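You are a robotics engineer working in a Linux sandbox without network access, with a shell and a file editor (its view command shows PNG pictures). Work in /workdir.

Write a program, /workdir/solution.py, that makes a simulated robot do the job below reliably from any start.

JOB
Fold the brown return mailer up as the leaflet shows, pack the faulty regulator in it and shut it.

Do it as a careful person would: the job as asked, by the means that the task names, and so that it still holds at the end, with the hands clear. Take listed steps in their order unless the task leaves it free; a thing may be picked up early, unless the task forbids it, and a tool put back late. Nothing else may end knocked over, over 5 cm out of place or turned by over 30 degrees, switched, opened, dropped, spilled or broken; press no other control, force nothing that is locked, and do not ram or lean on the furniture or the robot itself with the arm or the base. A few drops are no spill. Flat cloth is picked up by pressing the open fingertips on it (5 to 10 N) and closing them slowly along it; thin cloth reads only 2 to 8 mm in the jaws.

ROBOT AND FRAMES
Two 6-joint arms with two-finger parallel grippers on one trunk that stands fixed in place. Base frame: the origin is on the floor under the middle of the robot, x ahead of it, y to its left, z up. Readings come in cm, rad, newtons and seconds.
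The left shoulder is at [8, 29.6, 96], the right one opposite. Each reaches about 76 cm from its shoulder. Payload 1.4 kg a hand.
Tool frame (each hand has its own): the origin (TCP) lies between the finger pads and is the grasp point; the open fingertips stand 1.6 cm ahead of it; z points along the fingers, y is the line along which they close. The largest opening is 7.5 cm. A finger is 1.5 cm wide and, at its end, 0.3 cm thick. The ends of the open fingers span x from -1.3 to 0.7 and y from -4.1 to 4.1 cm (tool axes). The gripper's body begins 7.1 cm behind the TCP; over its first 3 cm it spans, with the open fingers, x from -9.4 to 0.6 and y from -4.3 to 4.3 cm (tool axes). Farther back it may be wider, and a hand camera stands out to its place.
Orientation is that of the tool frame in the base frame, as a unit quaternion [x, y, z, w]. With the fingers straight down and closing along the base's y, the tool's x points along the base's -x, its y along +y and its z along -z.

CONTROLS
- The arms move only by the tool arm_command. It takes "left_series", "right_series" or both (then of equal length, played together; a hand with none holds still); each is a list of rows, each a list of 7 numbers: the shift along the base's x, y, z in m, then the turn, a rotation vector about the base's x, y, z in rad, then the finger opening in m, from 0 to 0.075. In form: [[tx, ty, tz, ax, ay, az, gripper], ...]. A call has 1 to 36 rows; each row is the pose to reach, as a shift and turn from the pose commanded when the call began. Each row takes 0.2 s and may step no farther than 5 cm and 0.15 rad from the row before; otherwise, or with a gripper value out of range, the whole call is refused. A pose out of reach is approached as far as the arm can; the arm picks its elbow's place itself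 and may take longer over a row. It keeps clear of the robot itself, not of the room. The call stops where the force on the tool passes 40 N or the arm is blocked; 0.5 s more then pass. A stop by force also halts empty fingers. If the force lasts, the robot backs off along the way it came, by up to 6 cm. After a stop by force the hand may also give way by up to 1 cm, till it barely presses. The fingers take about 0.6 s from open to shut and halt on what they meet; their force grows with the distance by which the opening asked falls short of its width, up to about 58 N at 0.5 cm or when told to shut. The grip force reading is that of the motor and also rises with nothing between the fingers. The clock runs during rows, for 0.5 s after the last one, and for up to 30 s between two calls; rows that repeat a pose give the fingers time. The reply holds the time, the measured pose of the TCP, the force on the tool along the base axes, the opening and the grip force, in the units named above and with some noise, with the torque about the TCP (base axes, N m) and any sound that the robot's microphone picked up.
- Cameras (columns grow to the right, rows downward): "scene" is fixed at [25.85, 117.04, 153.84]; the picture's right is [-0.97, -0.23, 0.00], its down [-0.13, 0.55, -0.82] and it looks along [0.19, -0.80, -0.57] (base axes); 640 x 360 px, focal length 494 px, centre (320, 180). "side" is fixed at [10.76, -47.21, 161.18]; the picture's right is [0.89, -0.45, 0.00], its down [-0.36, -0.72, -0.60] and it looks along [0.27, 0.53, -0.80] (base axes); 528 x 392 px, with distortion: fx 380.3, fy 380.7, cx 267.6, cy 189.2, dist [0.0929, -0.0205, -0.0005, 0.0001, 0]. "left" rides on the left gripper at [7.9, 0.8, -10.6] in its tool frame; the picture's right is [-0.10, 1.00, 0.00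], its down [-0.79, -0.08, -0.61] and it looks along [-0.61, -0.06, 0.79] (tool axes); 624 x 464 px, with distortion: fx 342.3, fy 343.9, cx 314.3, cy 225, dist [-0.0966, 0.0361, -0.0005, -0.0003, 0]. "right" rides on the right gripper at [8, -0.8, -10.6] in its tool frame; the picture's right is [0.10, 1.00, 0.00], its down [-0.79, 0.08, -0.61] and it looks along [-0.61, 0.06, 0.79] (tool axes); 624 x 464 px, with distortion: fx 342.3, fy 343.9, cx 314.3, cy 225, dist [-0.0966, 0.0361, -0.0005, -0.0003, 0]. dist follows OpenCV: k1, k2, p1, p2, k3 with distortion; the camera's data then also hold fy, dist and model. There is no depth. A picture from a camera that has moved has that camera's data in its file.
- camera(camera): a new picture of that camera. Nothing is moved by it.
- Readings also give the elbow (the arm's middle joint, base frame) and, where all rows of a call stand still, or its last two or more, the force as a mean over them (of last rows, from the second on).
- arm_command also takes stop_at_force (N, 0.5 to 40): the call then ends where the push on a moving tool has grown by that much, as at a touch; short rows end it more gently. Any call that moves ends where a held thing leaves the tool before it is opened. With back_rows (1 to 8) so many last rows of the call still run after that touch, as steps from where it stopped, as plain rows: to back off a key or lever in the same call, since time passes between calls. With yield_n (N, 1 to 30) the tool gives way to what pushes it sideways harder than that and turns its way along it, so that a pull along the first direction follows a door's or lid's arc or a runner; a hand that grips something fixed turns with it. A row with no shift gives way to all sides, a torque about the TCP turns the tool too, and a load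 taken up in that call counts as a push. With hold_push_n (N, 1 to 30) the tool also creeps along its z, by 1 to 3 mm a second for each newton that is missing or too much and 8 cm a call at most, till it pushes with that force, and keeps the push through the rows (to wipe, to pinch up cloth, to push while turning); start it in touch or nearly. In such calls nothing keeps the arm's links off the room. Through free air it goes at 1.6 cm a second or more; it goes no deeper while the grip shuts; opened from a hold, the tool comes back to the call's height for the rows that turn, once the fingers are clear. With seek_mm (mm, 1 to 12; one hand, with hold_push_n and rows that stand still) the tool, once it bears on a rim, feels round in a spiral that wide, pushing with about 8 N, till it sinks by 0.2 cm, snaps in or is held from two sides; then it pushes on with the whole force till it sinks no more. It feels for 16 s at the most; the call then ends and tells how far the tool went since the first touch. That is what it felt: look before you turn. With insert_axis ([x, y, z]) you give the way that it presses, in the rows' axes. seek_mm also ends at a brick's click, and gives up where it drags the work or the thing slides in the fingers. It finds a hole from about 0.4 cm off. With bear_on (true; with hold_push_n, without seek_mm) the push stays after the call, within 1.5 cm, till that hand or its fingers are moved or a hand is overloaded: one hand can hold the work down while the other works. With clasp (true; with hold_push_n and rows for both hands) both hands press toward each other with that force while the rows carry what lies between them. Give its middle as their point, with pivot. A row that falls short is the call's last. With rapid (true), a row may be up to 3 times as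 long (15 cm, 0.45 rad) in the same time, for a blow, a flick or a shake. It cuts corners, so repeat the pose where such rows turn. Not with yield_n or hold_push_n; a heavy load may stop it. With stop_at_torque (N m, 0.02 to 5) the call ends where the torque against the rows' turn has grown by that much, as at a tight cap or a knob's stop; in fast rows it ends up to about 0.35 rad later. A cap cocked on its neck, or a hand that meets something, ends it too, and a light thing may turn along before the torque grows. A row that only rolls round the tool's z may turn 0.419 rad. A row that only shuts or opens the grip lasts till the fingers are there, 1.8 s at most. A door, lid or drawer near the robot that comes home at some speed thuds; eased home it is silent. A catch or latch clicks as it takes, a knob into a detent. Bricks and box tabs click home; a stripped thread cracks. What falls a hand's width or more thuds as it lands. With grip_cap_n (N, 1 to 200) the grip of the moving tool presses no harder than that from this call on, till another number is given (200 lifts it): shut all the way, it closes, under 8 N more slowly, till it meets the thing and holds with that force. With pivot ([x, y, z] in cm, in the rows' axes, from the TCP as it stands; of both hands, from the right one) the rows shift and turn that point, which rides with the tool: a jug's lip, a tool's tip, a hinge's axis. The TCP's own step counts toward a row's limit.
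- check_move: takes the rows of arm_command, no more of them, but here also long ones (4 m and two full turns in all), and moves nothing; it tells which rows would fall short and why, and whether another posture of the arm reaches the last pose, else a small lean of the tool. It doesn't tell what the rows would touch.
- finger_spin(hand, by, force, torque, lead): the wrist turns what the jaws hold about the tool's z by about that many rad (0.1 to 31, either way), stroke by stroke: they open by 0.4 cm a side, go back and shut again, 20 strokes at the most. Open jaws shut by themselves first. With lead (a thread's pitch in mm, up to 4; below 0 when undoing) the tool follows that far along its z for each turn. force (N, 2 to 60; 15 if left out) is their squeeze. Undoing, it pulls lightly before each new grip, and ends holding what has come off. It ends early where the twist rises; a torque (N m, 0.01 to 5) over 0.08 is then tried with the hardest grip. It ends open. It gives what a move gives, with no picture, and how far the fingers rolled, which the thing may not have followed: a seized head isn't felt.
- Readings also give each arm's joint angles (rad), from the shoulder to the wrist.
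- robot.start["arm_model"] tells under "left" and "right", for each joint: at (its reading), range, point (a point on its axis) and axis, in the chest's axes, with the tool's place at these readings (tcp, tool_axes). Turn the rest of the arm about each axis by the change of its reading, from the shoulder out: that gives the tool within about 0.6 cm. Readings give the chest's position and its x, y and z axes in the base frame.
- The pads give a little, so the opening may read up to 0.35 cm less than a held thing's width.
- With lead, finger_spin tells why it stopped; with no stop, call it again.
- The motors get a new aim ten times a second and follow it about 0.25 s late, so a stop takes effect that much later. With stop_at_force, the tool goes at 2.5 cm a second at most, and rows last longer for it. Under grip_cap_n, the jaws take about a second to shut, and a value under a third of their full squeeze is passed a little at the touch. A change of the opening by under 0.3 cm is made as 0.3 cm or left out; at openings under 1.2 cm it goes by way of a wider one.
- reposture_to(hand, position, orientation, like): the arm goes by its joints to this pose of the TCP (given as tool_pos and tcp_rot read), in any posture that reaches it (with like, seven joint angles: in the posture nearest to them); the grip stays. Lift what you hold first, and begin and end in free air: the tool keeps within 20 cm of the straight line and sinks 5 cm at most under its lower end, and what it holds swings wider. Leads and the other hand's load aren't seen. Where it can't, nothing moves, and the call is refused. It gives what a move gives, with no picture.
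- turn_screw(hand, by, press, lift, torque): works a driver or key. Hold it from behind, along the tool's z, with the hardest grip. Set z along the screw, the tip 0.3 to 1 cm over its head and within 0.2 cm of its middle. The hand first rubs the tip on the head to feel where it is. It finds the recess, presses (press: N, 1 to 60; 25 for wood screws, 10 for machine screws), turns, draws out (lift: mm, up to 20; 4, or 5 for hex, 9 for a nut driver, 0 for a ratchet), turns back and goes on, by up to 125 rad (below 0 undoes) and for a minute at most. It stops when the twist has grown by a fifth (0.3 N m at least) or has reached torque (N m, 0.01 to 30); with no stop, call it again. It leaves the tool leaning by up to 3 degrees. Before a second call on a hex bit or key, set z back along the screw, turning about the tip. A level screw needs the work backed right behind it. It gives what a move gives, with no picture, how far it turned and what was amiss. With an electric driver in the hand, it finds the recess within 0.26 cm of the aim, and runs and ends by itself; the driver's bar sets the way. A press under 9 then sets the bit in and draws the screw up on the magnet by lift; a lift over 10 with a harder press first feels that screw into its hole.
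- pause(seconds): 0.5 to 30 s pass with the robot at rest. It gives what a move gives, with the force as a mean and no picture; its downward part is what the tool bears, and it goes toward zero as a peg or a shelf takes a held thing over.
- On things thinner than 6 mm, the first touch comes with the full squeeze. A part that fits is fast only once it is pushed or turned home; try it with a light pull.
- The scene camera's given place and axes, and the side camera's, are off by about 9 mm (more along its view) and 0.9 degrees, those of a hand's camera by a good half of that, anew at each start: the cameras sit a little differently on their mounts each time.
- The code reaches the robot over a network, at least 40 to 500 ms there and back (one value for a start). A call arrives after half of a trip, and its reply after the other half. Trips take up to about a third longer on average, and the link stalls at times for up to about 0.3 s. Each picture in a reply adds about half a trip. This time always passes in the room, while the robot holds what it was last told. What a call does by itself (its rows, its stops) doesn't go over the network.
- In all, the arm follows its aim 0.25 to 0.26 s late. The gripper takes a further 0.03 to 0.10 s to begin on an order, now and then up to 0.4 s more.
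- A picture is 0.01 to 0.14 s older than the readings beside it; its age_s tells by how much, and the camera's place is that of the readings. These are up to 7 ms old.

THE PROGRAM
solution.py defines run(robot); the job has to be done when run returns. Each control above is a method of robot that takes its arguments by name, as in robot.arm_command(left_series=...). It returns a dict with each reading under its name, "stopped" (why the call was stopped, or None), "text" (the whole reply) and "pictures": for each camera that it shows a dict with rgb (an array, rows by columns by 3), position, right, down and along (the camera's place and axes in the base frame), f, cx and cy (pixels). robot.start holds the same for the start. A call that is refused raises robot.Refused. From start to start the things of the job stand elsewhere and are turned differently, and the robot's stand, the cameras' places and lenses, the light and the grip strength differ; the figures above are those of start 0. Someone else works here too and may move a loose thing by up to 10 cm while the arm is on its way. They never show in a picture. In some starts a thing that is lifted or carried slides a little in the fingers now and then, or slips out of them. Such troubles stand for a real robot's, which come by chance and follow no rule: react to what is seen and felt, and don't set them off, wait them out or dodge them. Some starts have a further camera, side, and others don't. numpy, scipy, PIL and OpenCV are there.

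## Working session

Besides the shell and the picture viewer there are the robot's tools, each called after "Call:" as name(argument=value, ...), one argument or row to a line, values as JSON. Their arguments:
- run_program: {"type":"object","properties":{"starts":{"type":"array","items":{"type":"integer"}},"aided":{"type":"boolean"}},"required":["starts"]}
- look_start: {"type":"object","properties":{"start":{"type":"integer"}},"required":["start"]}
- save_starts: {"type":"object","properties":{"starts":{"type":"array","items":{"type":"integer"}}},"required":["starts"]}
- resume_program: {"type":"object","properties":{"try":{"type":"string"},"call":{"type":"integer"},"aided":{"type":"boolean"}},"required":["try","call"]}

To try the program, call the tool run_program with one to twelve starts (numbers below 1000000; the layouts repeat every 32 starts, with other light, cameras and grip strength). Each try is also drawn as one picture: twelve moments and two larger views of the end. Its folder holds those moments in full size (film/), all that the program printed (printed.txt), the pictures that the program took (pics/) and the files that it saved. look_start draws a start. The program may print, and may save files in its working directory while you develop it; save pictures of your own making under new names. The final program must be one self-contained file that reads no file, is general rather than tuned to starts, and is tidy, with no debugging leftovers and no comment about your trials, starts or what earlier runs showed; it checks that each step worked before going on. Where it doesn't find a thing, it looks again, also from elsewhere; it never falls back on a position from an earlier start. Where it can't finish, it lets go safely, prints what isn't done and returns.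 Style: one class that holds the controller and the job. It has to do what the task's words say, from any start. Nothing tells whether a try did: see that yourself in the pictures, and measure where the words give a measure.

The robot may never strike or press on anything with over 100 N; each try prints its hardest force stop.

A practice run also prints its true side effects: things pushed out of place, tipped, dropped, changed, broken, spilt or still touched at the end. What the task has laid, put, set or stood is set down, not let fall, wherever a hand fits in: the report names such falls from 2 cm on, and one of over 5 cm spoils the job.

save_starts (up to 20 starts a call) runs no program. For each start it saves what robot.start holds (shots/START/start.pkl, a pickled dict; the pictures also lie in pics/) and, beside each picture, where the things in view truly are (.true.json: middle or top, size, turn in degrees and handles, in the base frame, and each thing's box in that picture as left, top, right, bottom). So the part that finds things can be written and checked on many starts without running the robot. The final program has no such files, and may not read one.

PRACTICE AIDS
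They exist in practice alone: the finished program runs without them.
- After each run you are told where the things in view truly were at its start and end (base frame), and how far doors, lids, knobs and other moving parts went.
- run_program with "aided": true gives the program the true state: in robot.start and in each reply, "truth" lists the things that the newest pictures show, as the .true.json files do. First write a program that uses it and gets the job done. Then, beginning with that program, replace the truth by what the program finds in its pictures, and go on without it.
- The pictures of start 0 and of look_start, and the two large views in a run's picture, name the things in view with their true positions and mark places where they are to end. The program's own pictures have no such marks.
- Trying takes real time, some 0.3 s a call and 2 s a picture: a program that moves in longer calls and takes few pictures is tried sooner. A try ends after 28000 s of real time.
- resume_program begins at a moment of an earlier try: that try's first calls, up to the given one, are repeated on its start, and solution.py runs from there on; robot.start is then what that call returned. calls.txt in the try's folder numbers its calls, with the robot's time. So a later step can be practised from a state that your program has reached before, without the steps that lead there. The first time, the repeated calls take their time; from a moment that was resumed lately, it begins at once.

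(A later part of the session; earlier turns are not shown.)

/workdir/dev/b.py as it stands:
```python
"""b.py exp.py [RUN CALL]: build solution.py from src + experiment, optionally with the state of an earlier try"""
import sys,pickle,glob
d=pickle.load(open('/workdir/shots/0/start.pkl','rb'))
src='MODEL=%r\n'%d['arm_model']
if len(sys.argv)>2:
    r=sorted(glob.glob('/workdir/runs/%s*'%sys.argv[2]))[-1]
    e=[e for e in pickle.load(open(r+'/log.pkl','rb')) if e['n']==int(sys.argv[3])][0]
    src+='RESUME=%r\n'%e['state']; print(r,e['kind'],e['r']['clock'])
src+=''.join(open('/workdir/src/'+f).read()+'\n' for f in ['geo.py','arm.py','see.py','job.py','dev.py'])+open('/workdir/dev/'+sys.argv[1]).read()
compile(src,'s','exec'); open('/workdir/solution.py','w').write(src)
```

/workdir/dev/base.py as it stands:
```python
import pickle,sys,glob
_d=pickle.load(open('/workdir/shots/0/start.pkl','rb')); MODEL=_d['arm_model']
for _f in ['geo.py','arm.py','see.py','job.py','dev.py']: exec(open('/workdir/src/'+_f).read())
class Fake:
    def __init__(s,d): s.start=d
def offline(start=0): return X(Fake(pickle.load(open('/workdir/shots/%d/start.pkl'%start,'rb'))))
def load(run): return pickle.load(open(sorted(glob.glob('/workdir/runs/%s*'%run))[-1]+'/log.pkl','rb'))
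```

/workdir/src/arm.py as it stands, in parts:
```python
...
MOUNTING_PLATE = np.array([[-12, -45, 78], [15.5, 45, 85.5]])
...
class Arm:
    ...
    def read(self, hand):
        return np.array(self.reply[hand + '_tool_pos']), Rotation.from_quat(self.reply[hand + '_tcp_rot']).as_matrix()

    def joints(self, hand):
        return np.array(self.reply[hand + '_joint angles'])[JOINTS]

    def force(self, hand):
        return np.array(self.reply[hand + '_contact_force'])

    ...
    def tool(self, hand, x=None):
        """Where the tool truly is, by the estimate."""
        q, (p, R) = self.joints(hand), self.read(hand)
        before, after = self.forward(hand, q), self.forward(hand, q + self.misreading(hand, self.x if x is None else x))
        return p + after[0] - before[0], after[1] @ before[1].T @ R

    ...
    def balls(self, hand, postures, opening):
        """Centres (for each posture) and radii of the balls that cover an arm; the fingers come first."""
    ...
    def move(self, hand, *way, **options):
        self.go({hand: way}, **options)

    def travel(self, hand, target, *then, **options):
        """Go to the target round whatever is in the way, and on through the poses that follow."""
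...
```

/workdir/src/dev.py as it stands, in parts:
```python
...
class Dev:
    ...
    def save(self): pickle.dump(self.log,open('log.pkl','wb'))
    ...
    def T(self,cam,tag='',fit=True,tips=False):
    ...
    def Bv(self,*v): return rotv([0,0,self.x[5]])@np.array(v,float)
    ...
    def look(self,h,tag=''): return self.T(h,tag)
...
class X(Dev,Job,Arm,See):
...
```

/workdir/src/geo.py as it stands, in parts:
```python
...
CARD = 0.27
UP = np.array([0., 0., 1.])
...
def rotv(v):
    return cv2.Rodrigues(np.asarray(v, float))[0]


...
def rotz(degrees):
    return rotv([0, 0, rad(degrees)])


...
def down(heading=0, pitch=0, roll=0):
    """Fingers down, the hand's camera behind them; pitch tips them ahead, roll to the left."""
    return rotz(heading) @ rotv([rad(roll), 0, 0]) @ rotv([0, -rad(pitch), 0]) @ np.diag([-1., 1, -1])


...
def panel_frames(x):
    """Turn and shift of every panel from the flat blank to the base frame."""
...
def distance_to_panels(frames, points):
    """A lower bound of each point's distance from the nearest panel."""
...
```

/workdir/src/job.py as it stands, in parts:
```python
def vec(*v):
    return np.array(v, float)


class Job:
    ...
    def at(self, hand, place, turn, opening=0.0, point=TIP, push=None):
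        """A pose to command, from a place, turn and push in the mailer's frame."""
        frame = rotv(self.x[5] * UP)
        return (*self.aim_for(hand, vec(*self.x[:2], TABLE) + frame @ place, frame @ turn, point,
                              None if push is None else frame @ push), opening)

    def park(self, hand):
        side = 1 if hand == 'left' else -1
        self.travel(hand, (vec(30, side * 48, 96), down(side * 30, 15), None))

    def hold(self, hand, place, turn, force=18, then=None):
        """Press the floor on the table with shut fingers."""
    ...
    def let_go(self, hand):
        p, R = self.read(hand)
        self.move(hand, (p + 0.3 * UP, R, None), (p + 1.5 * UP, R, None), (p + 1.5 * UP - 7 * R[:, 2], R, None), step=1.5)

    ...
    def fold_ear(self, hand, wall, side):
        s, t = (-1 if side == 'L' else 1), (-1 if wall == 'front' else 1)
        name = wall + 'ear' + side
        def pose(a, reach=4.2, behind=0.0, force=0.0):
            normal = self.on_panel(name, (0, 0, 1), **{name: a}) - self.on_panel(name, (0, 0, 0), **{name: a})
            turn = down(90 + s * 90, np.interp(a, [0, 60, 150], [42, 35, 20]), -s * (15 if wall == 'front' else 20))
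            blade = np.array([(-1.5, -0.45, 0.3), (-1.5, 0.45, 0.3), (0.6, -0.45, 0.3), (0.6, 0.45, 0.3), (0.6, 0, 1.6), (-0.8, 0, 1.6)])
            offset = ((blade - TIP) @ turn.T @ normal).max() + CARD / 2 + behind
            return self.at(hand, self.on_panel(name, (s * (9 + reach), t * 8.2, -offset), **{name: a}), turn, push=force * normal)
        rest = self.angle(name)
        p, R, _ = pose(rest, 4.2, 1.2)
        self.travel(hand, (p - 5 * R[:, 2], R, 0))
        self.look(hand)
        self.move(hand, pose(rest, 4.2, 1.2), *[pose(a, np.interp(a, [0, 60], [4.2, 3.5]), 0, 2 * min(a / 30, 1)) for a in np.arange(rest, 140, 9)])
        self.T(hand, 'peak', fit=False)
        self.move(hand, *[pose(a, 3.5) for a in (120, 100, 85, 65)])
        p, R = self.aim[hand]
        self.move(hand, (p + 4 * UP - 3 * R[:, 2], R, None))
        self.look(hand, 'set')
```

Call:
resume_program(
  try="026_start21",
  call=77,
  aided=true,
)

```text
start 21: the program crashed; ended at 161 s after 6 calls; force stops 0; side effects: rp mailer is still touched; picture: runs/027_start21/film.png
truly, at the start (base frame, cm): brown return mailer middle [44.0, 16.5, 74.1], turned -2.0 degrees; faulty regulator middle [47.3, -27.8, 76.0], turned 5.0 degrees; brown return mailer inside top [44.0, 16.9, 74.3], turned -2.0 degrees; brown return mailer left front ear middle [32.3, 8.6, 74.1], turned to -0.0 degrees (shut 90.0, open 0.0); brown return mailer front wall middle [43.8, 8.2, 74.1], turned to 0.0 degrees (shut 90.0, open 0.0); brown return mailer left lid wing middle [34.3, 33.3, 74.1], turned to 0.0 degrees (shut 90.0, open 0.0); regulator tray middle [46.9, -27.8, 74.7], turned 5.0 degrees; brown return mailer left outer wall middle [32.0, 16.8, 74.1], turned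 to -0.0 degrees (shut 90.0, open 0.0); brown return mailer left wall top middle [29.0, 16.9, 74.1], turned to 0.0 degrees (shut 90.0, open 0.0); brown return mailer tuck flap middle [44.6, 40.7, 74.1], turned to -0.0 degrees (shut 90.0, open 0.0); brown return mailer left inner wall middle [26.1, 17.0, 74.1], turned to 0.0 degrees (shut 90.0, open 0.0); brown return mailer left back ear middle [32.8, 25.0, 74.1], turned to 0.0 degrees (shut 90.0, open 0.0); brown return mailer right front ear middle [55.2, 8.0, 74.1], turned to -0.0 degrees (shut 90.0, open 0.0); brown return mailer lid middle [44.4, 32.9, 74.1], turned to -0.0 degrees (shut 90.0, open 0.0); brown return mailer back wall middle [44.2, 24.8, 74.1], turned to -0.0 degrees (shut 90.0, open 0.0); brown return mailer right outer wall middle [56.0, 16.2, 74.1], turned to -0.0 degrees (shut 90.0, open 0.0)
truly, at the end (base frame, cm): brown return mailer middle [42.1, 17.4, 74.1], turned -89.0 degrees; faulty regulator middle [47.3, -27.8, 76.0], turned 5.0 degrees; brown return mailer inside top [42.5, 17.4, 74.3], turned -89.0 degrees; brown return mailer front wall middle [35.5, 17.3, 76.6], turned to 68.4 degrees (shut 90.0, open 0.0); brown return mailer back wall middle [48.8, 17.6, 76.6], turned to 68.0 degrees (shut 90.0, open 0.0); brown return mailer right outer wall middle [42.4, 5.4, 74.2], turned to 0.3 degrees (shut 90.0, open 0.0); brown return mailer right front ear middle [35.8, 5.9, 76.5], turned to -0.4 degrees (shut 90.0, open 0.0); brown return mailer right back ear middle [49.1, 6.1, 76.4], turned to -4.6 degrees (shut 90.0, open 0.0); brown return mailer left front ear middle [35.4, 28.8, 76.5], turned to -0.4 degrees (shut 90.0, open 0.0); brown return mailer right wall top middle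 [42.4, 2.5, 74.2], turned to -0.0 degrees (shut 90.0, open 0.0); brown return mailer left inner wall middle [41.8, 35.4, 74.2], turned to -0.0 degrees (shut 90.0, open 0.0); brown return mailer lid middle [51.8, 17.6, 84.2], turned to 0.9 degrees (shut 90.0, open 0.0); brown return mailer left wall top middle [41.9, 32.4, 74.2], turned to -0.0 degrees (shut 90.0, open 0.0); brown return mailer right inner wall middle [42.5, -0.5, 74.2], turned to 0.0 degrees (shut 90.0, open 0.0); brown return mailer right lid wing middle [52.0, 7.5, 84.3], turned to 0.3 degrees (shut 90.0, open 0.0); brown return mailer left outer wall middle [41.9, 29.4, 74.2], turned to 0.1 degrees (shut 90.0, open 0.0)
truly, parts that move: brown return mailer left front ear turns from 90 (shut) to 0 (open) degrees: -0 at the start, -11.3 to -0 on the way, -0.4 at the end; brown return mailer front wall turns from 90 (shut) to 0 (open) degrees: 0 at the start, 0 to 140.7 on the way, 68.4 at the end; brown return mailer left lid wing turns from 90 (shut) to 0 (open) degrees: 0 at the start, 0 to 0.2 on the way, 0.2 at the end; brown return mailer left outer wall turns from 90 (shut) to 0 (open) degrees: -0 at the start, -0 to 0.1 on the way, 0.1 at the end; brown return mailer left wall top turns from 90 (shut) to 0 (open) degrees: 0 at the start, 0 to 0 on the way, -0 at the end; brown return mailer tuck flap turns from 90 (shut) to 0 (open) degrees: -0 at the start, -0 to 23.3 on the way, 23.3 at the end; brown return mailer left inner wall turns from 90 (shut) to 0 (open) degrees: 0 at the start, 0 to 0 on the way, -0 at the end; brown return mailer left back ear turns from 90 (shut) to 0 (open) degrees: 0 at the start, -4.6 to 0 on the way, -4.6 at the end
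#80  right [ 42.1   17.4   74.1  -88.85   0.  ] front 68 back 68 tuck 23 backearR -5 n 134 moved [-0.18 -0.03 -0.15]
#82 hold right tip [ 3.44 -0.49  0.07] F [ 3.83 -3.87 22.9 ] w 0.0
  #83 None ['left hand out of reach, approached as far as the arm can: row 17 (row 17: joint 6 at its end (1 is at the shoulder); short by 0.3 cm and 0.052 rad)']
Traceback (most recent call last):
  File "solution.py", line 777, in run
    c.fold_ear('left','front','L'); c.fold_ear('left','back','L'); c.T('scene')
    ~~~~~~~~~~^^^^^^^^^^^^^^^^^^^^
  File "solution.py", line 694, in fold_ear
    self.travel(hand, (p - 5 * R[:, 2], R, 0))
    ~~~~~~~~~~~^^^^^^^^^^^^^^^^^^^^^^^^^^^^^^^
  File "solution.py", line 394, in travel
    self.move(hand, *way, *self.rows_after(hand, way[-1], then), step=4.5, turn=0.14, **options)
    ~~~~~~~~~^^^^^^^^^^^^^^^^^^^^^^^^^^^^^^^^^^^^^^^^^^^^^^^^^^^^^^^^^^^^^^^^^^^^^^^^^^^^^^^^^^^
  File "solution.py", line 382, in move
    self.go({hand: way}, **options)
    ~~~~~~~^^^^^^^^^^^^^^^^^^^^^^^^
  File "solution.py", line 379, in go
    raise Hitch(self.reply['stopped'] or 'a hand fell short of its aim')
<run_path>.Hitch: a hand fell short of its aim
```

```bash
cd /workdir; cat dev/lay2.py; python3 - <<'E'
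import pickle
L=pickle.load(open('dev/lay.pkl','rb'))
print(type(L), len(L)); 
e=L[0]; print(type(e)); print([k for k in e][:40] if isinstance(e,dict) else e)
d=pickle.load(open('shots/0/start.pkl','rb'))
import numpy as np
np.set_printoptions(precision=3,suppress=True)
m=d['arm_model']['left']
for k in m: print(k,np.array(m[k]).tolist())
E
```

```text
import sys,pickle,json,glob,numpy as np,cv2
exec(open('/workdir/dev/lib.py').read()); exec(open('/workdir/dev/v0.py').read())
S=2; ims=[]; LAY={}
for s in range(32):
    th={}
    for f in glob.glob(f'/workdir/shots/{s}/pics/*.true.json'):
        for t in json.load(open(f))['things']: th[t['name']]=t
    d=pickle.load(open(f'/workdir/shots/{s}/start.pkl','rb'))
    Y,X=np.meshgrid(np.arange(75,-55,-1/S),np.arange(100,5,-1/S)); P=np.stack([X,Y,X*0+74],-1)
    acc=[]
    for cam in ('scene','side','left','right'):
        p=d['pictures'][cam]; uv=proj(p,P).astype(np.float32); im=cv2.remap(p['rgb'],uv[...,0],uv[...,1],1).astype(np.float32)
        im[((P-p['position'])@p['along'])<5]=0
        acc.append(im/max(np.percentile(p['rgb'],90),1)*200*(1 if cam in('scene','side') else 0.6))
    A=np.array(acc); k=A.sum(-1).argmax(0); im=np.clip(np.take_along_axis(A,k[None,...,None],0)[0],0,255).astype(np.uint8)
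    for x in range(20,100,20): cv2.line(im,(0,(100-x)*S),(im.shape[1],(100-x)*S),(0,0,255) if x!=40 else (255,0,0))
    cv2.line(im,(75*S,0),(75*S,999),(0,0,255)); cv2.putText(im,str(s),(3,15),0,0.6,(255,255,0),2)
    ims.append(im)
    b=th['brown return mailer']; r=th.get('faulty regulator')
    LAY[s]=th
    print(s,b['centre'][:2],b['yaw'],'|',r and (r['centre'][:2],r['yaw']),[ (k,v['centre']) for k,v in th.items() if 'mailer' not in k and 'regul' not in k and 'centre' in v])
pickle.dump(LAY,open('/workdir/dev/lay.pkl','wb'))
ims+=[ims[0]*0]*4
cv2.imwrite('/workdir/dev/m.png',np.vstack([np.hstack(ims[i:i+6]) for i in range(0,36,6)])[...,::-1])
<class 'dict'> 32
<class 'dict'>
['brown return mailer', 'faulty regulator', 'brown return mailer inside', 'brown return mailer left back ear', 'brown return mailer left outer wall', 'brown return mailer left lid wing', 'brown return mailer back wall', 'brown return mailer left wall top', 'brown return mailer left inner wall', 'brown return mailer lid', 'brown return mailer left front ear', 'brown return mailer front wall', 'brown return mailer tuck flap', 'brown return mailer right back ear', 'brown return mailer right lid wing', 'brown return mailer right outer wall']
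at [0.18134, 0.10001, 0.0, 1.71234, 1.32697, 1.56347, 0.17715]
range [[-2.58309, 3.01942], [-1.53589, 2.05949], [0.0, 0.0], [0.03491, 3.05433], [-1.53589, 1.53589], [0.03491, 3.10669], [-2.05949, 2.05949]]
point [[6.0, 30.0, -4.09], [7.97, 29.64, 0.0], [7.97, 29.64, 0.0], [10.56, 29.16, 26.27], [35.37, 24.61, 26.23], [39.27, 23.9, 18.84], [35.39, 24.58, 15.3]]
axis [[0.0, 0.0, -1.0], [0.1804, 0.9836, 0.0], [0.0, 0.0, 0.0], [0.1804, 0.9836, 0.0], [0.1804, 0.9836, 0.0], [0.9836, -0.1804, 0.0022], [-0.0009, 0.0075, 1.0]]
slides [False, False, False, False, False, False, False]
tcp [31.0, 24.5, 2.2]
tool_axes [[-1.0, 0.0043, -0.0009], [0.0043, 1.0, -0.0075], [0.0009, -0.0075, -1.0]]
```

```bash
cd /workdir; python3 dev/lay2.py | sed "s/regulator tray//; s/\[\]//" | awk '{printf "%s\n",$0}' | cut -c1-70
```

```text
0 [43.1, 24.0] 34.0 | ([49.6, -11.9], -152.0) 
1 [46.9, 2.6] -99.0 | ([52.4, -25.3], 57.0) 
2 [40.7, 15.7] -67.0 | ([46.0, -15.9], 87.0) 
3 [47.6, 12.7] -100.0 | ([58.3, -19.7], 89.0) 
4 [41.2, 6.1] 28.0 | ([38.2, -22.0], -94.0) 
5 [49.9, 13.5] 62.0 | ([49.7, -15.7], 0.0) 
6 [41.0, 11.3] -53.0 | ([44.3, -23.3], 34.0) 
7 [46.5, 20.9] -17.0 | ([52.2, -13.7], 155.0) 
8 [53.7, 15.4] 26.0 | ([60.4, -29.6], -99.0) 
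9 [48.3, 3.3] -52.0 | ([40.3, -33.1], -159.0) 
10 [33.7, 23.0] -105.0 | ([50.1, -14.2], 149.0) 
11 [45.9, 22.5] -142.0 | ([48.7, -15.6], 88.0) 
12 [49.6, 24.8] -58.0 | ([53.1, -13.1], 22.0) 
13 [38.5, 23.9] -32.0 | ([43.9, -10.5], 131.0) 
14 [37.8, 19.0] -108.0 | ([43.5, -23.0], 97.0) 
15 [49.6, 32.7] 50.0 | ([50.5, -6.0], 151.0) 
16 [53.6, 27.3] 164.0 | ([50.9, -16.2], 31.0) 
17 [40.9, 6.8] -77.0 | ([54.7, -33.8], 29.0) 
18 [42.5, 12.3] -110.0 | ([53.0, -15.9], 98.0) 
19 [49.5, 19.9] -32.0 | ([53.4, -25.6], -50.0) 
20 [46.5, 22.1] -34.0 | ([60.0, -11.6], 126.0) 
21 [44.0, 16.5] -2.0 | ([47.3, -27.8], 5.0) 
22 [39.6, 12.2] -113.0 | ([41.7, -22.3], 58.0) 
23 [49.2, 24.4] -77.0 | ([58.2, -8.5], -45.0) 
24 [42.0, 11.0] 20.0 | ([52.4, -23.4], -29.0) 
25 [48.5, 21.3] -103.0 | ([56.1, -15.0], 99.0) 
26 [46.7, 18.0] -68.0 | ([52.5, -20.9], 174.0) 
27 [46.3, 26.2] -112.0 | ([52.9, -12.2], -161.0) 
28 [39.4, 5.6] -80.0 | ([51.8, -25.6], 40.0) 
29 [39.6, 9.9] -59.0 | ([42.8, -28.1], -89.0) 
30 [49.3, 27.9] -58.0 | ([56.7, -11.7], -88.0) 
31 [46.9, 12.7] -75.0 | ([40.1, -25.2], 173.0) 
```

View /workdir/dev/m.png

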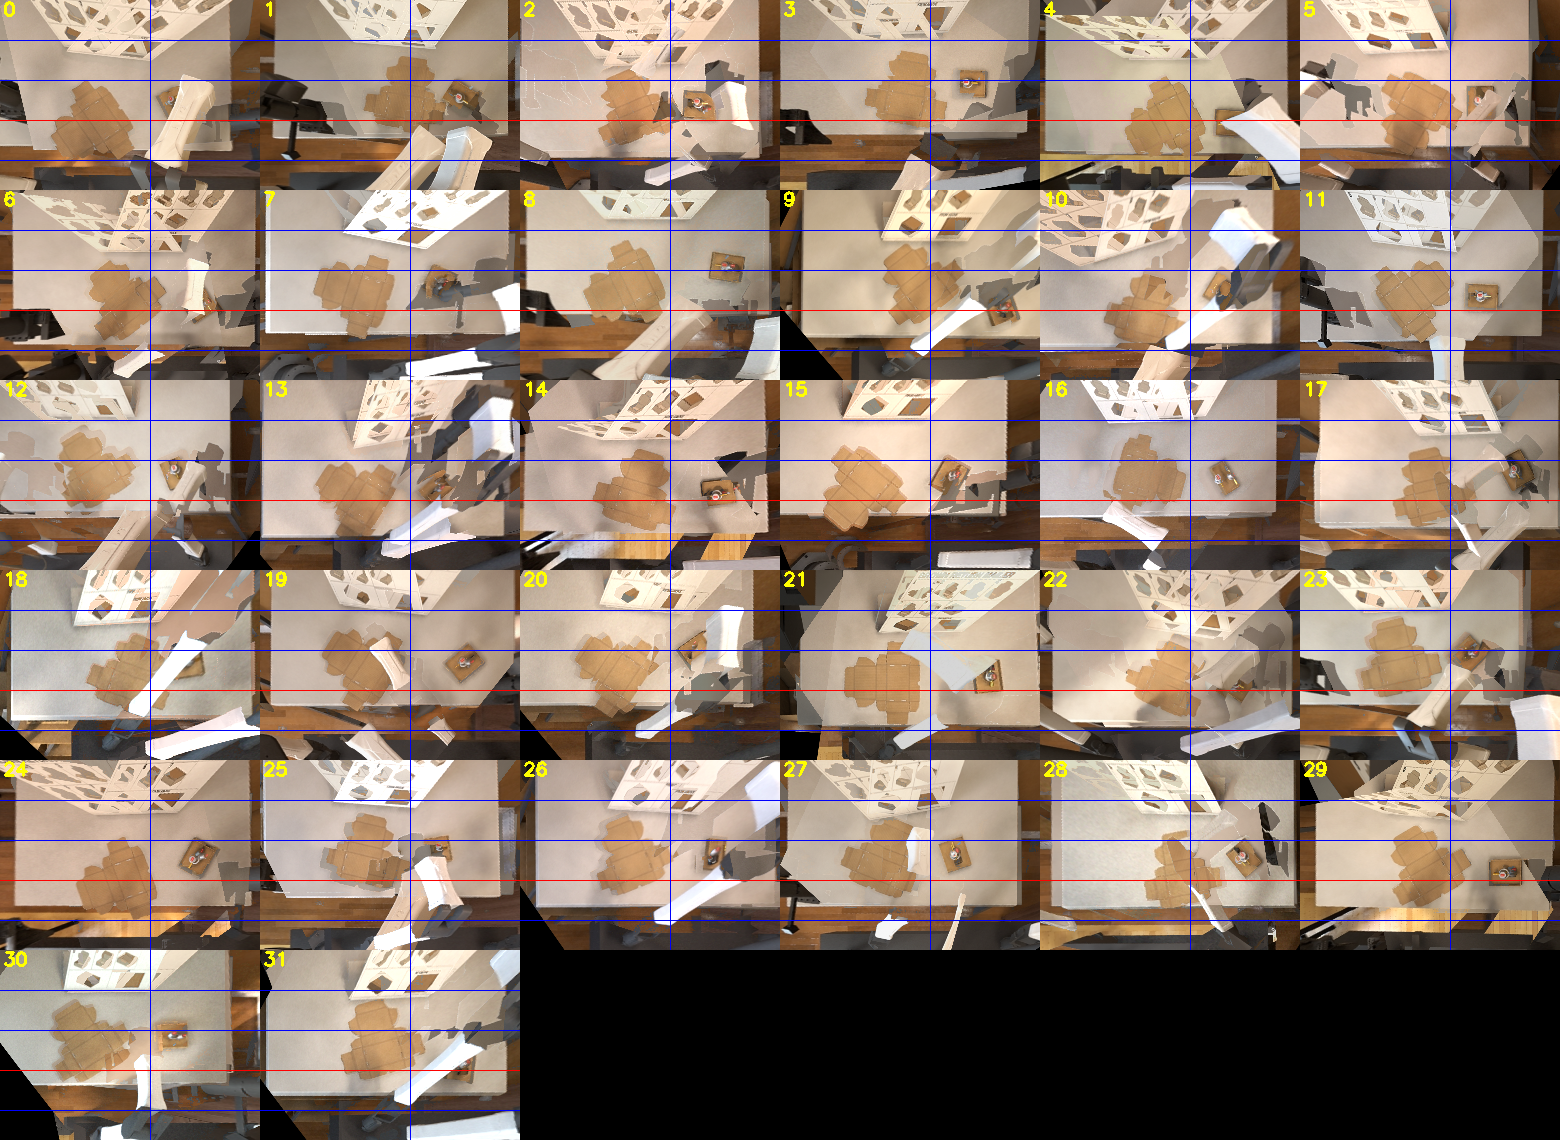

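```bash
cd /workdir; python3 - <<'E'
s=open('src/job.py').read()
s=s.replace("turn = down(90 + s * 90, np.interp(a, [0, 60, 150], [42, 35, 20]), -s * (15 if wall == 'front' else 20))",
"turn = down(90, np.interp(a, [0, 120], [32, 20] if wall == 'front' else [8, 22]), s * np.interp(a, [30, 120], [38, 25]))")
s=s.replace("p, R, _ = pose(rest, 4.2, 1.2)","p, R, _ = pose(rest, 3.8, 1.8)").replace("self.move(hand, pose(rest, 4.2, 1.2), *[pose(a, np.interp(a, [0, 60], [4.2, 3.5]), 0,","self.move(hand, pose(rest, 3.8, 1.8), *[pose(a, 3.5, 0,")
s+='''
    def peel(self, hand, hinge, outward, length, heading, pitch, squeeze, press, upto=47):
        """Pin the card just inside a crease with one finger and curl the panel up with the other."""
        hinge, outward = vec(*hinge, CARD), vec(*outward, 0)
        s = np.sign(rotz(heading)[:, 1] @ outward)
        def pose(roll, opening, height=0.0, push=None, span=length + 1):
            return self.at(hand, hinge - outward + height * UP, down(heading, pitch, s * roll), opening,
                           vec(0.5, -s * (span / 2 + 0.1), 1.6), push)
        wide = length + 1.9
        self.travel(hand, pose(-3, wide, 5, span=wide), pose(-3, wide, 1.5, span=wide), grip_cap_n=squeeze)
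        self.look(hand)
        touch = pose(-3.5, wide, push=-5 * UP, span=wide)
        self.move(hand, touch, touch, pose(-3.5, wide, push=-press * UP), step=0.5)
        self.move(hand, *[pose(-3.5, length - 0.4, push=-press * UP)] * 6)
        self.move(hand, *[pose(roll, length - 0.4, push=-press * UP - (squeeze - 9) * outward)
                          for roll in np.r_[0, 2, 4, np.linspace(8, upto, 8)]])
        self.move(hand, pose(upto, 7.5, push=-5 * UP, span=7.5), pose(upto, 7.5, 1, span=7.5), pose(upto / 2, 7.5, 7, span=7.5),
                  step=1.5, grip_cap_n=200)
        self.look(hand, 'peeled')
'''
open('src/job.py','w').write(s)
E
cat > dev/g3.py <<'E'
def run(robot):
    c=X(robot)
    try:
        c.peel('left',(-15.305,-2),(-1,0),5.2,90,10,9,22)
        c.peel('left',(15.305,-2),(1,0),5.2,90,10,9,22)
        c.park('left'); c.hold('right',(3,0),down(135,25,0))
        c.fold_ear('left','front','L'); c.fold_ear('left','back','L'); c.T('scene')
        c.let_go('right'); c.park('right'); c.hold('left',(-3,0),down(90,15,-20))
        c.fold_ear('right','front','R'); c.fold_ear('right','back','R'); c.T('scene')
    except Hitch as e: print('HITCH',e)
    finally: c.save()
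E
python3 dev/b.py g3.py 026 77
```

```text
/workdir/runs/026_start21 pic 143.0
```

Call:
resume_program(
  try="026_start21",
  call=77,
  aided=true,
)

```text
start 21: the program ran to its end; ended at 196 s after 20 calls; force stops 0; side effects: rp mailer is still touched; picture: runs/028_start21/film.png
truly, at the start (base frame, cm): brown return mailer middle [44.0, 16.5, 74.1], turned -2.0 degrees; faulty regulator middle [47.3, -27.8, 76.0], turned 5.0 degrees; brown return mailer inside top [44.0, 16.9, 74.3], turned -2.0 degrees; brown return mailer left front ear middle [32.3, 8.6, 74.1], turned to -0.0 degrees (shut 90.0, open 0.0); brown return mailer front wall middle [43.8, 8.2, 74.1], turned to 0.0 degrees (shut 90.0, open 0.0); brown return mailer left lid wing middle [34.3, 33.3, 74.1], turned to 0.0 degrees (shut 90.0, open 0.0); regulator tray middle [46.9, -27.8, 74.7], turned 5.0 degrees; brown return mailer left outer wall middle [32.0, 16.8, 74.1], turned to -0.0 degrees (shut 90.0, open 0.0); brown return mailer left wall top middle [29.0, 16.9, 74.1], turned to 0.0 degrees (shut 90.0, open 0.0); brown return mailer tuck flap middle [44.6, 40.7, 74.1], turned to -0.0 degrees (shut 90.0, open 0.0); brown return mailer left inner wall middle [26.1, 17.0, 74.1], turned to 0.0 degrees (shut 90.0, open 0.0); brown return mailer left back ear middle [32.8, 25.0, 74.1], turned to 0.0 degrees (shut 90.0, open 0.0); brown return mailer right front ear middle [55.2, 8.0, 74.1], turned to -0.0 degrees (shut 90.0, open 0.0); brown return mailer lid middle [44.4, 32.9, 74.1], turned to -0.0 degrees (shut 90.0, open 0.0); brown return mailer back wall middle [44.2, 24.8, 74.1], turned to -0.0 degrees (shut 90.0, open 0.0); brown return mailer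 right outer wall middle [56.0, 16.2, 74.1], turned to -0.0 degrees (shut 90.0, open 0.0)
truly, at the end (base frame, cm): brown return mailer middle [42.4, 17.5, 74.1], turned -91.0 degrees; faulty regulator middle [47.3, -27.8, 76.0], turned 5.0 degrees; brown return mailer inside top [42.8, 17.5, 74.3], turned -91.0 degrees; brown return mailer front wall middle [35.7, 17.6, 76.6], turned to 68.3 degrees (shut 90.0, open 0.0); brown return mailer back wall middle [49.1, 17.4, 76.6], turned to 67.0 degrees (shut 90.0, open 0.0); brown return mailer right outer wall middle [42.2, 5.5, 74.2], turned to 0.1 degrees (shut 90.0, open 0.0); brown return mailer right front ear middle [35.6, 6.1, 76.5], turned to -0.4 degrees (shut 90.0, open 0.0); brown return mailer left front ear middle [35.9, 29.0, 76.5], turned to -0.4 degrees (shut 90.0, open 0.0); brown return mailer right back ear middle [49.1, 6.0, 76.4], turned to -4.5 degrees (shut 90.0, open 0.0); brown return mailer right wall top middle [42.2, 2.5, 74.2], turned to 1.0 degrees (shut 90.0, open 0.0); brown return mailer left inner wall middle [42.6, 35.2, 75.1], turned to 16.9 degrees (shut 90.0, open 0.0); brown return mailer lid middle [52.2, 17.4, 84.1], turned to 0.5 degrees (shut 90.0, open 0.0); brown return mailer left wall top middle [42.5, 32.5, 74.2], turned to 3.1 degrees (shut 90.0, open 0.0); brown return mailer right inner wall middle [42.2, -0.4, 74.6], turned to 8.1 degrees (shut 90.0, open 0.0); brown return mailer right lid wing middle [52.1, 7.3, 84.2], turned to 0.3 degrees (shut 90.0, open 0.0); brown return mailer left outer wall middle [42.5, 29.5, 74.1], turned to 0.0 degrees (shut 90.0, open 0.0)
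truly, parts that move: brown return mailer left front ear turns from 90 (shut) to 0 (open) degrees: -0 at the start, -0.4 to -0 on the way, -0.4 at the end; brown return mailer front wall turns from 90 (shut) to 0 (open) degrees: 0 at the start, 0 to 68.4 on the way, 68.3 at the end; brown return mailer left lid wing turns from 90 (shut) to 0 (open) degrees: 0 at the start, 0 to 0.2 on the way, 0.2 at the end; brown return mailer left outer wall turns from 90 (shut) to 0 (open) degrees: -0 at the start, -0.4 to 0.1 on the way, 0 at the end; brown return mailer left wall top turns from 90 (shut) to 0 (open) degrees: 0 at the start, 0 to 7 on the way, 3.1 at the end; brown return mailer tuck flap turns from 90 (shut) to 0 (open) degrees: -0 at the start, -0 to 23.3 on the way, 23.3 at the end; brown return mailer left inner wall turns from 90 (shut) to 0 (open) degrees: 0 at the start, 0 to 44.4 on the way, 16.9 at the end; brown return mailer left back ear turns from 90 (shut) to 0 (open) degrees: 0 at the start, -4.6 to 0 on the way, -4.5 at the end
#79  left [ 42.1   17.4   74.1  -88.85   0.  ] front 68 back 68 tuck 23 backearL -5 backearR -5 n 55 moved [ 0.2  -0.25  0.14]
#84 peeled left [ 42.2   17.2   74.2  -88.85   0.  ] front 68 back 68 tuck 23 topL 3 innerL 17 backearL -5 backearR -5 n 57 moved [-0.01 -0.1  -0.01]
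#86  left [ 42.2   17.2   74.2  -88.85   0.  ] front 68 back 68 tuck 23 backearR -5 n 47 moved [0.16 0.32 0.1 ]
#91 peeled left [ 42.4   17.5   74.2  -90.57   0.  ] front 68 back 67 tuck 23 innerR 8 backearR -4 n 54 moved [ 0.07  0.23 -0.12]
#94  right [ 42.4   17.5   74.2  -90.57   0.  ] front 68 back 67 tuck 23 innerR 8 backearR -4 n 137 moved [-0.13 -0.01 -0.05]
#96 hold right tip [ 3.22 -0.42  0.16] F [ 0.92 -1.79 22.7 ] w 0.0
  #97 None ["left hand out of reach, approached as far as the arm can: row 6 (row 6: the arm would meet the robot's body; short by 1.0 cm and 0.035 rad)"]
HITCH a hand fell short of its aim
```

```bash
cd /workdir; cat > /tmp/a.py <<'E'
exec(open('/workdir/dev/base.py').read())
L=load('028'); c=offline(21)
for n in (86,87,88,89,90,97):
    e=[e for e in L if e['n']==n][0]; c.__dict__.update(pickle.loads(e['state'])); c.reply=e['r']
    q=c.joints('left'); ce,r=c.balls('left',q[None],0); ce=ce[0]
    g=np.linalg.norm(ce-np.clip(ce,*MOUNTING_PLATE),axis=1)-r; d=distance_to_panels(panel_frames(c.x),ce)-r
    p,R=c.tool('left'); 
    print(n,q,'plate',g.argmin(),g.min().round(1),ce[g.argmin()],'panel',d[4:7].min().round(1),d[11:14].min().round(1),d[14:].min().round(1),'z',c.Bv(0,0,0)+rotv([0,0,-c.x[5]])@R[:,2],'F',c.force('left'),e['r']['left_width'],e['r']['left_grip_force'])
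print(e['r']['text'][-900:])
for s in (0,5,9,17): 
    d=pickle.load(open('shots/%d/start.pkl'%s,'rb')); print(d['chest position'],d['chest axes'],d['arm_model']['right']['point'][0])
E
python3 /tmp/a.py
```

```text
86 [0.73 0.95 1.24 0.82 1.74 0.76] plate 27 13.0 [30.5  -2.11 86.81] panel 6.2 6.6 5.4 z [-0.07  0.18 -0.98] F [ 0.4 -0.8  1.3] 7.1 0.1
87 [0.72 0.98 1.26 0.78 1.7  0.77] plate 27 12.8 [30.37 -2.06 85.43] panel 4.9 4.9 4.8 z [-0.05  0.15 -0.99] F [ 1.1  2.  26.2] 7.06 0.0
88 [0.72 0.98 1.26 0.78 1.7  0.78] plate 27 12.8 [30.38 -2.26 85.37] panel 4.9 4.9 4.8 z [-0.04  0.16 -0.99] F [ 0.7 -0.1 24.7] 6.12 7.2
89 [ 0.42  0.73  2.04 -0.26  0.95  0.75] plate 27 12.4 [30.    8.29 84.1 ] panel 3.8 4.4 2.8 z [ 0.71  0.18 -0.68] F [ 0.9 -4.3 12. ] 4.82 0.1
90 [0.58 0.6  1.66 0.48 1.33 0.72] plate 27 14.8 [30.36  2.98 93.48] panel 7.1 7.8 6.2 z [ 0.39  0.17 -0.91] F [-4.   2.6  0.5] 7.45 0.0
97 [-0.65  0.2   2.45  0.3   0.9  -0.32] plate 27 0.9 [18.06 38.81 87.  ] panel 9.0 10.0 10.8 z [ 0.41  0.47 -0.78] F [0.1 0.1 2.8] 0.0 42.6
t_tool_pos: [30.83, 37.08, 81.46]
left_tcp_rot: [-0.124, 0.932, -0.25, 0.232]
left_contact_force: [0.1, 0.1, 2.8]
left_moment: [0.05, 0.08, 0.01]
left_width: 0.0
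left_grip_force: 42.6
left_joint angles: [-0.648, 0.202, 0.0, 2.449, 0.3, 0.897, -0.316]
left_elbow: [11.79, 34.4, 121.91]
left hand out of reach, approached as far as the arm can: row 6 (row 6: the arm would meet the robot's body; short by 1.0 cm and 0.035 rad)
right_tool_pos: [41.61, 14.28, 75.8]
right_tcp_rot: [-0.35, 0.913, 0.073, 0.199]
right_contact_force: [-2.4, -1.4, 23.7]
right_moment: [-0.01, 0.03, -0.03]
right_width: 0.0
right_grip_force: 42.8
right_joint angles: [0.904, 1.192, 0.0, 0.869, 0.66, 1.648, 0.157]
right_elbow: [22.4, -9.18, 105.79]
left joints allow a turn about the tool's z of: [0.0, -2.618]
chest position: [-0.02, -0.02, 95.99]
chest axes: [[1.0, 0.0, 0.0004], [0.0, 1.0, 0.0002], [-0.0004, -0.0002, 1.0]]
[0.01, 0.02, 96.0] [[1.0, 0.0, 0.0], [0.0, 1.0, 0.0], [0.0, 0.0, 1.0]] [6.0, -30.0, -4.09]
[-0.0, 0.01, 96.03] [[1.0, 0.0, 0.0], [0.0, 1.0, 0.0], [0.0, 0.0, 1.0]] [6.0, -30.0, -4.09]
[-0.0, -0.01, 96.0] [[1.0, 0.0, 0.0], [0.0, 1.0, 0.0], [0.0, 0.0, 1.0]] [6.0, -30.0, -4.09]
[0.01, -0.02, 96.0] [[1.0, 0.0, 0.0], [0.0, 1.0, 0.0], [0.0, 0.0, 1.0]] [6.0, -30.0, -4.09]
```

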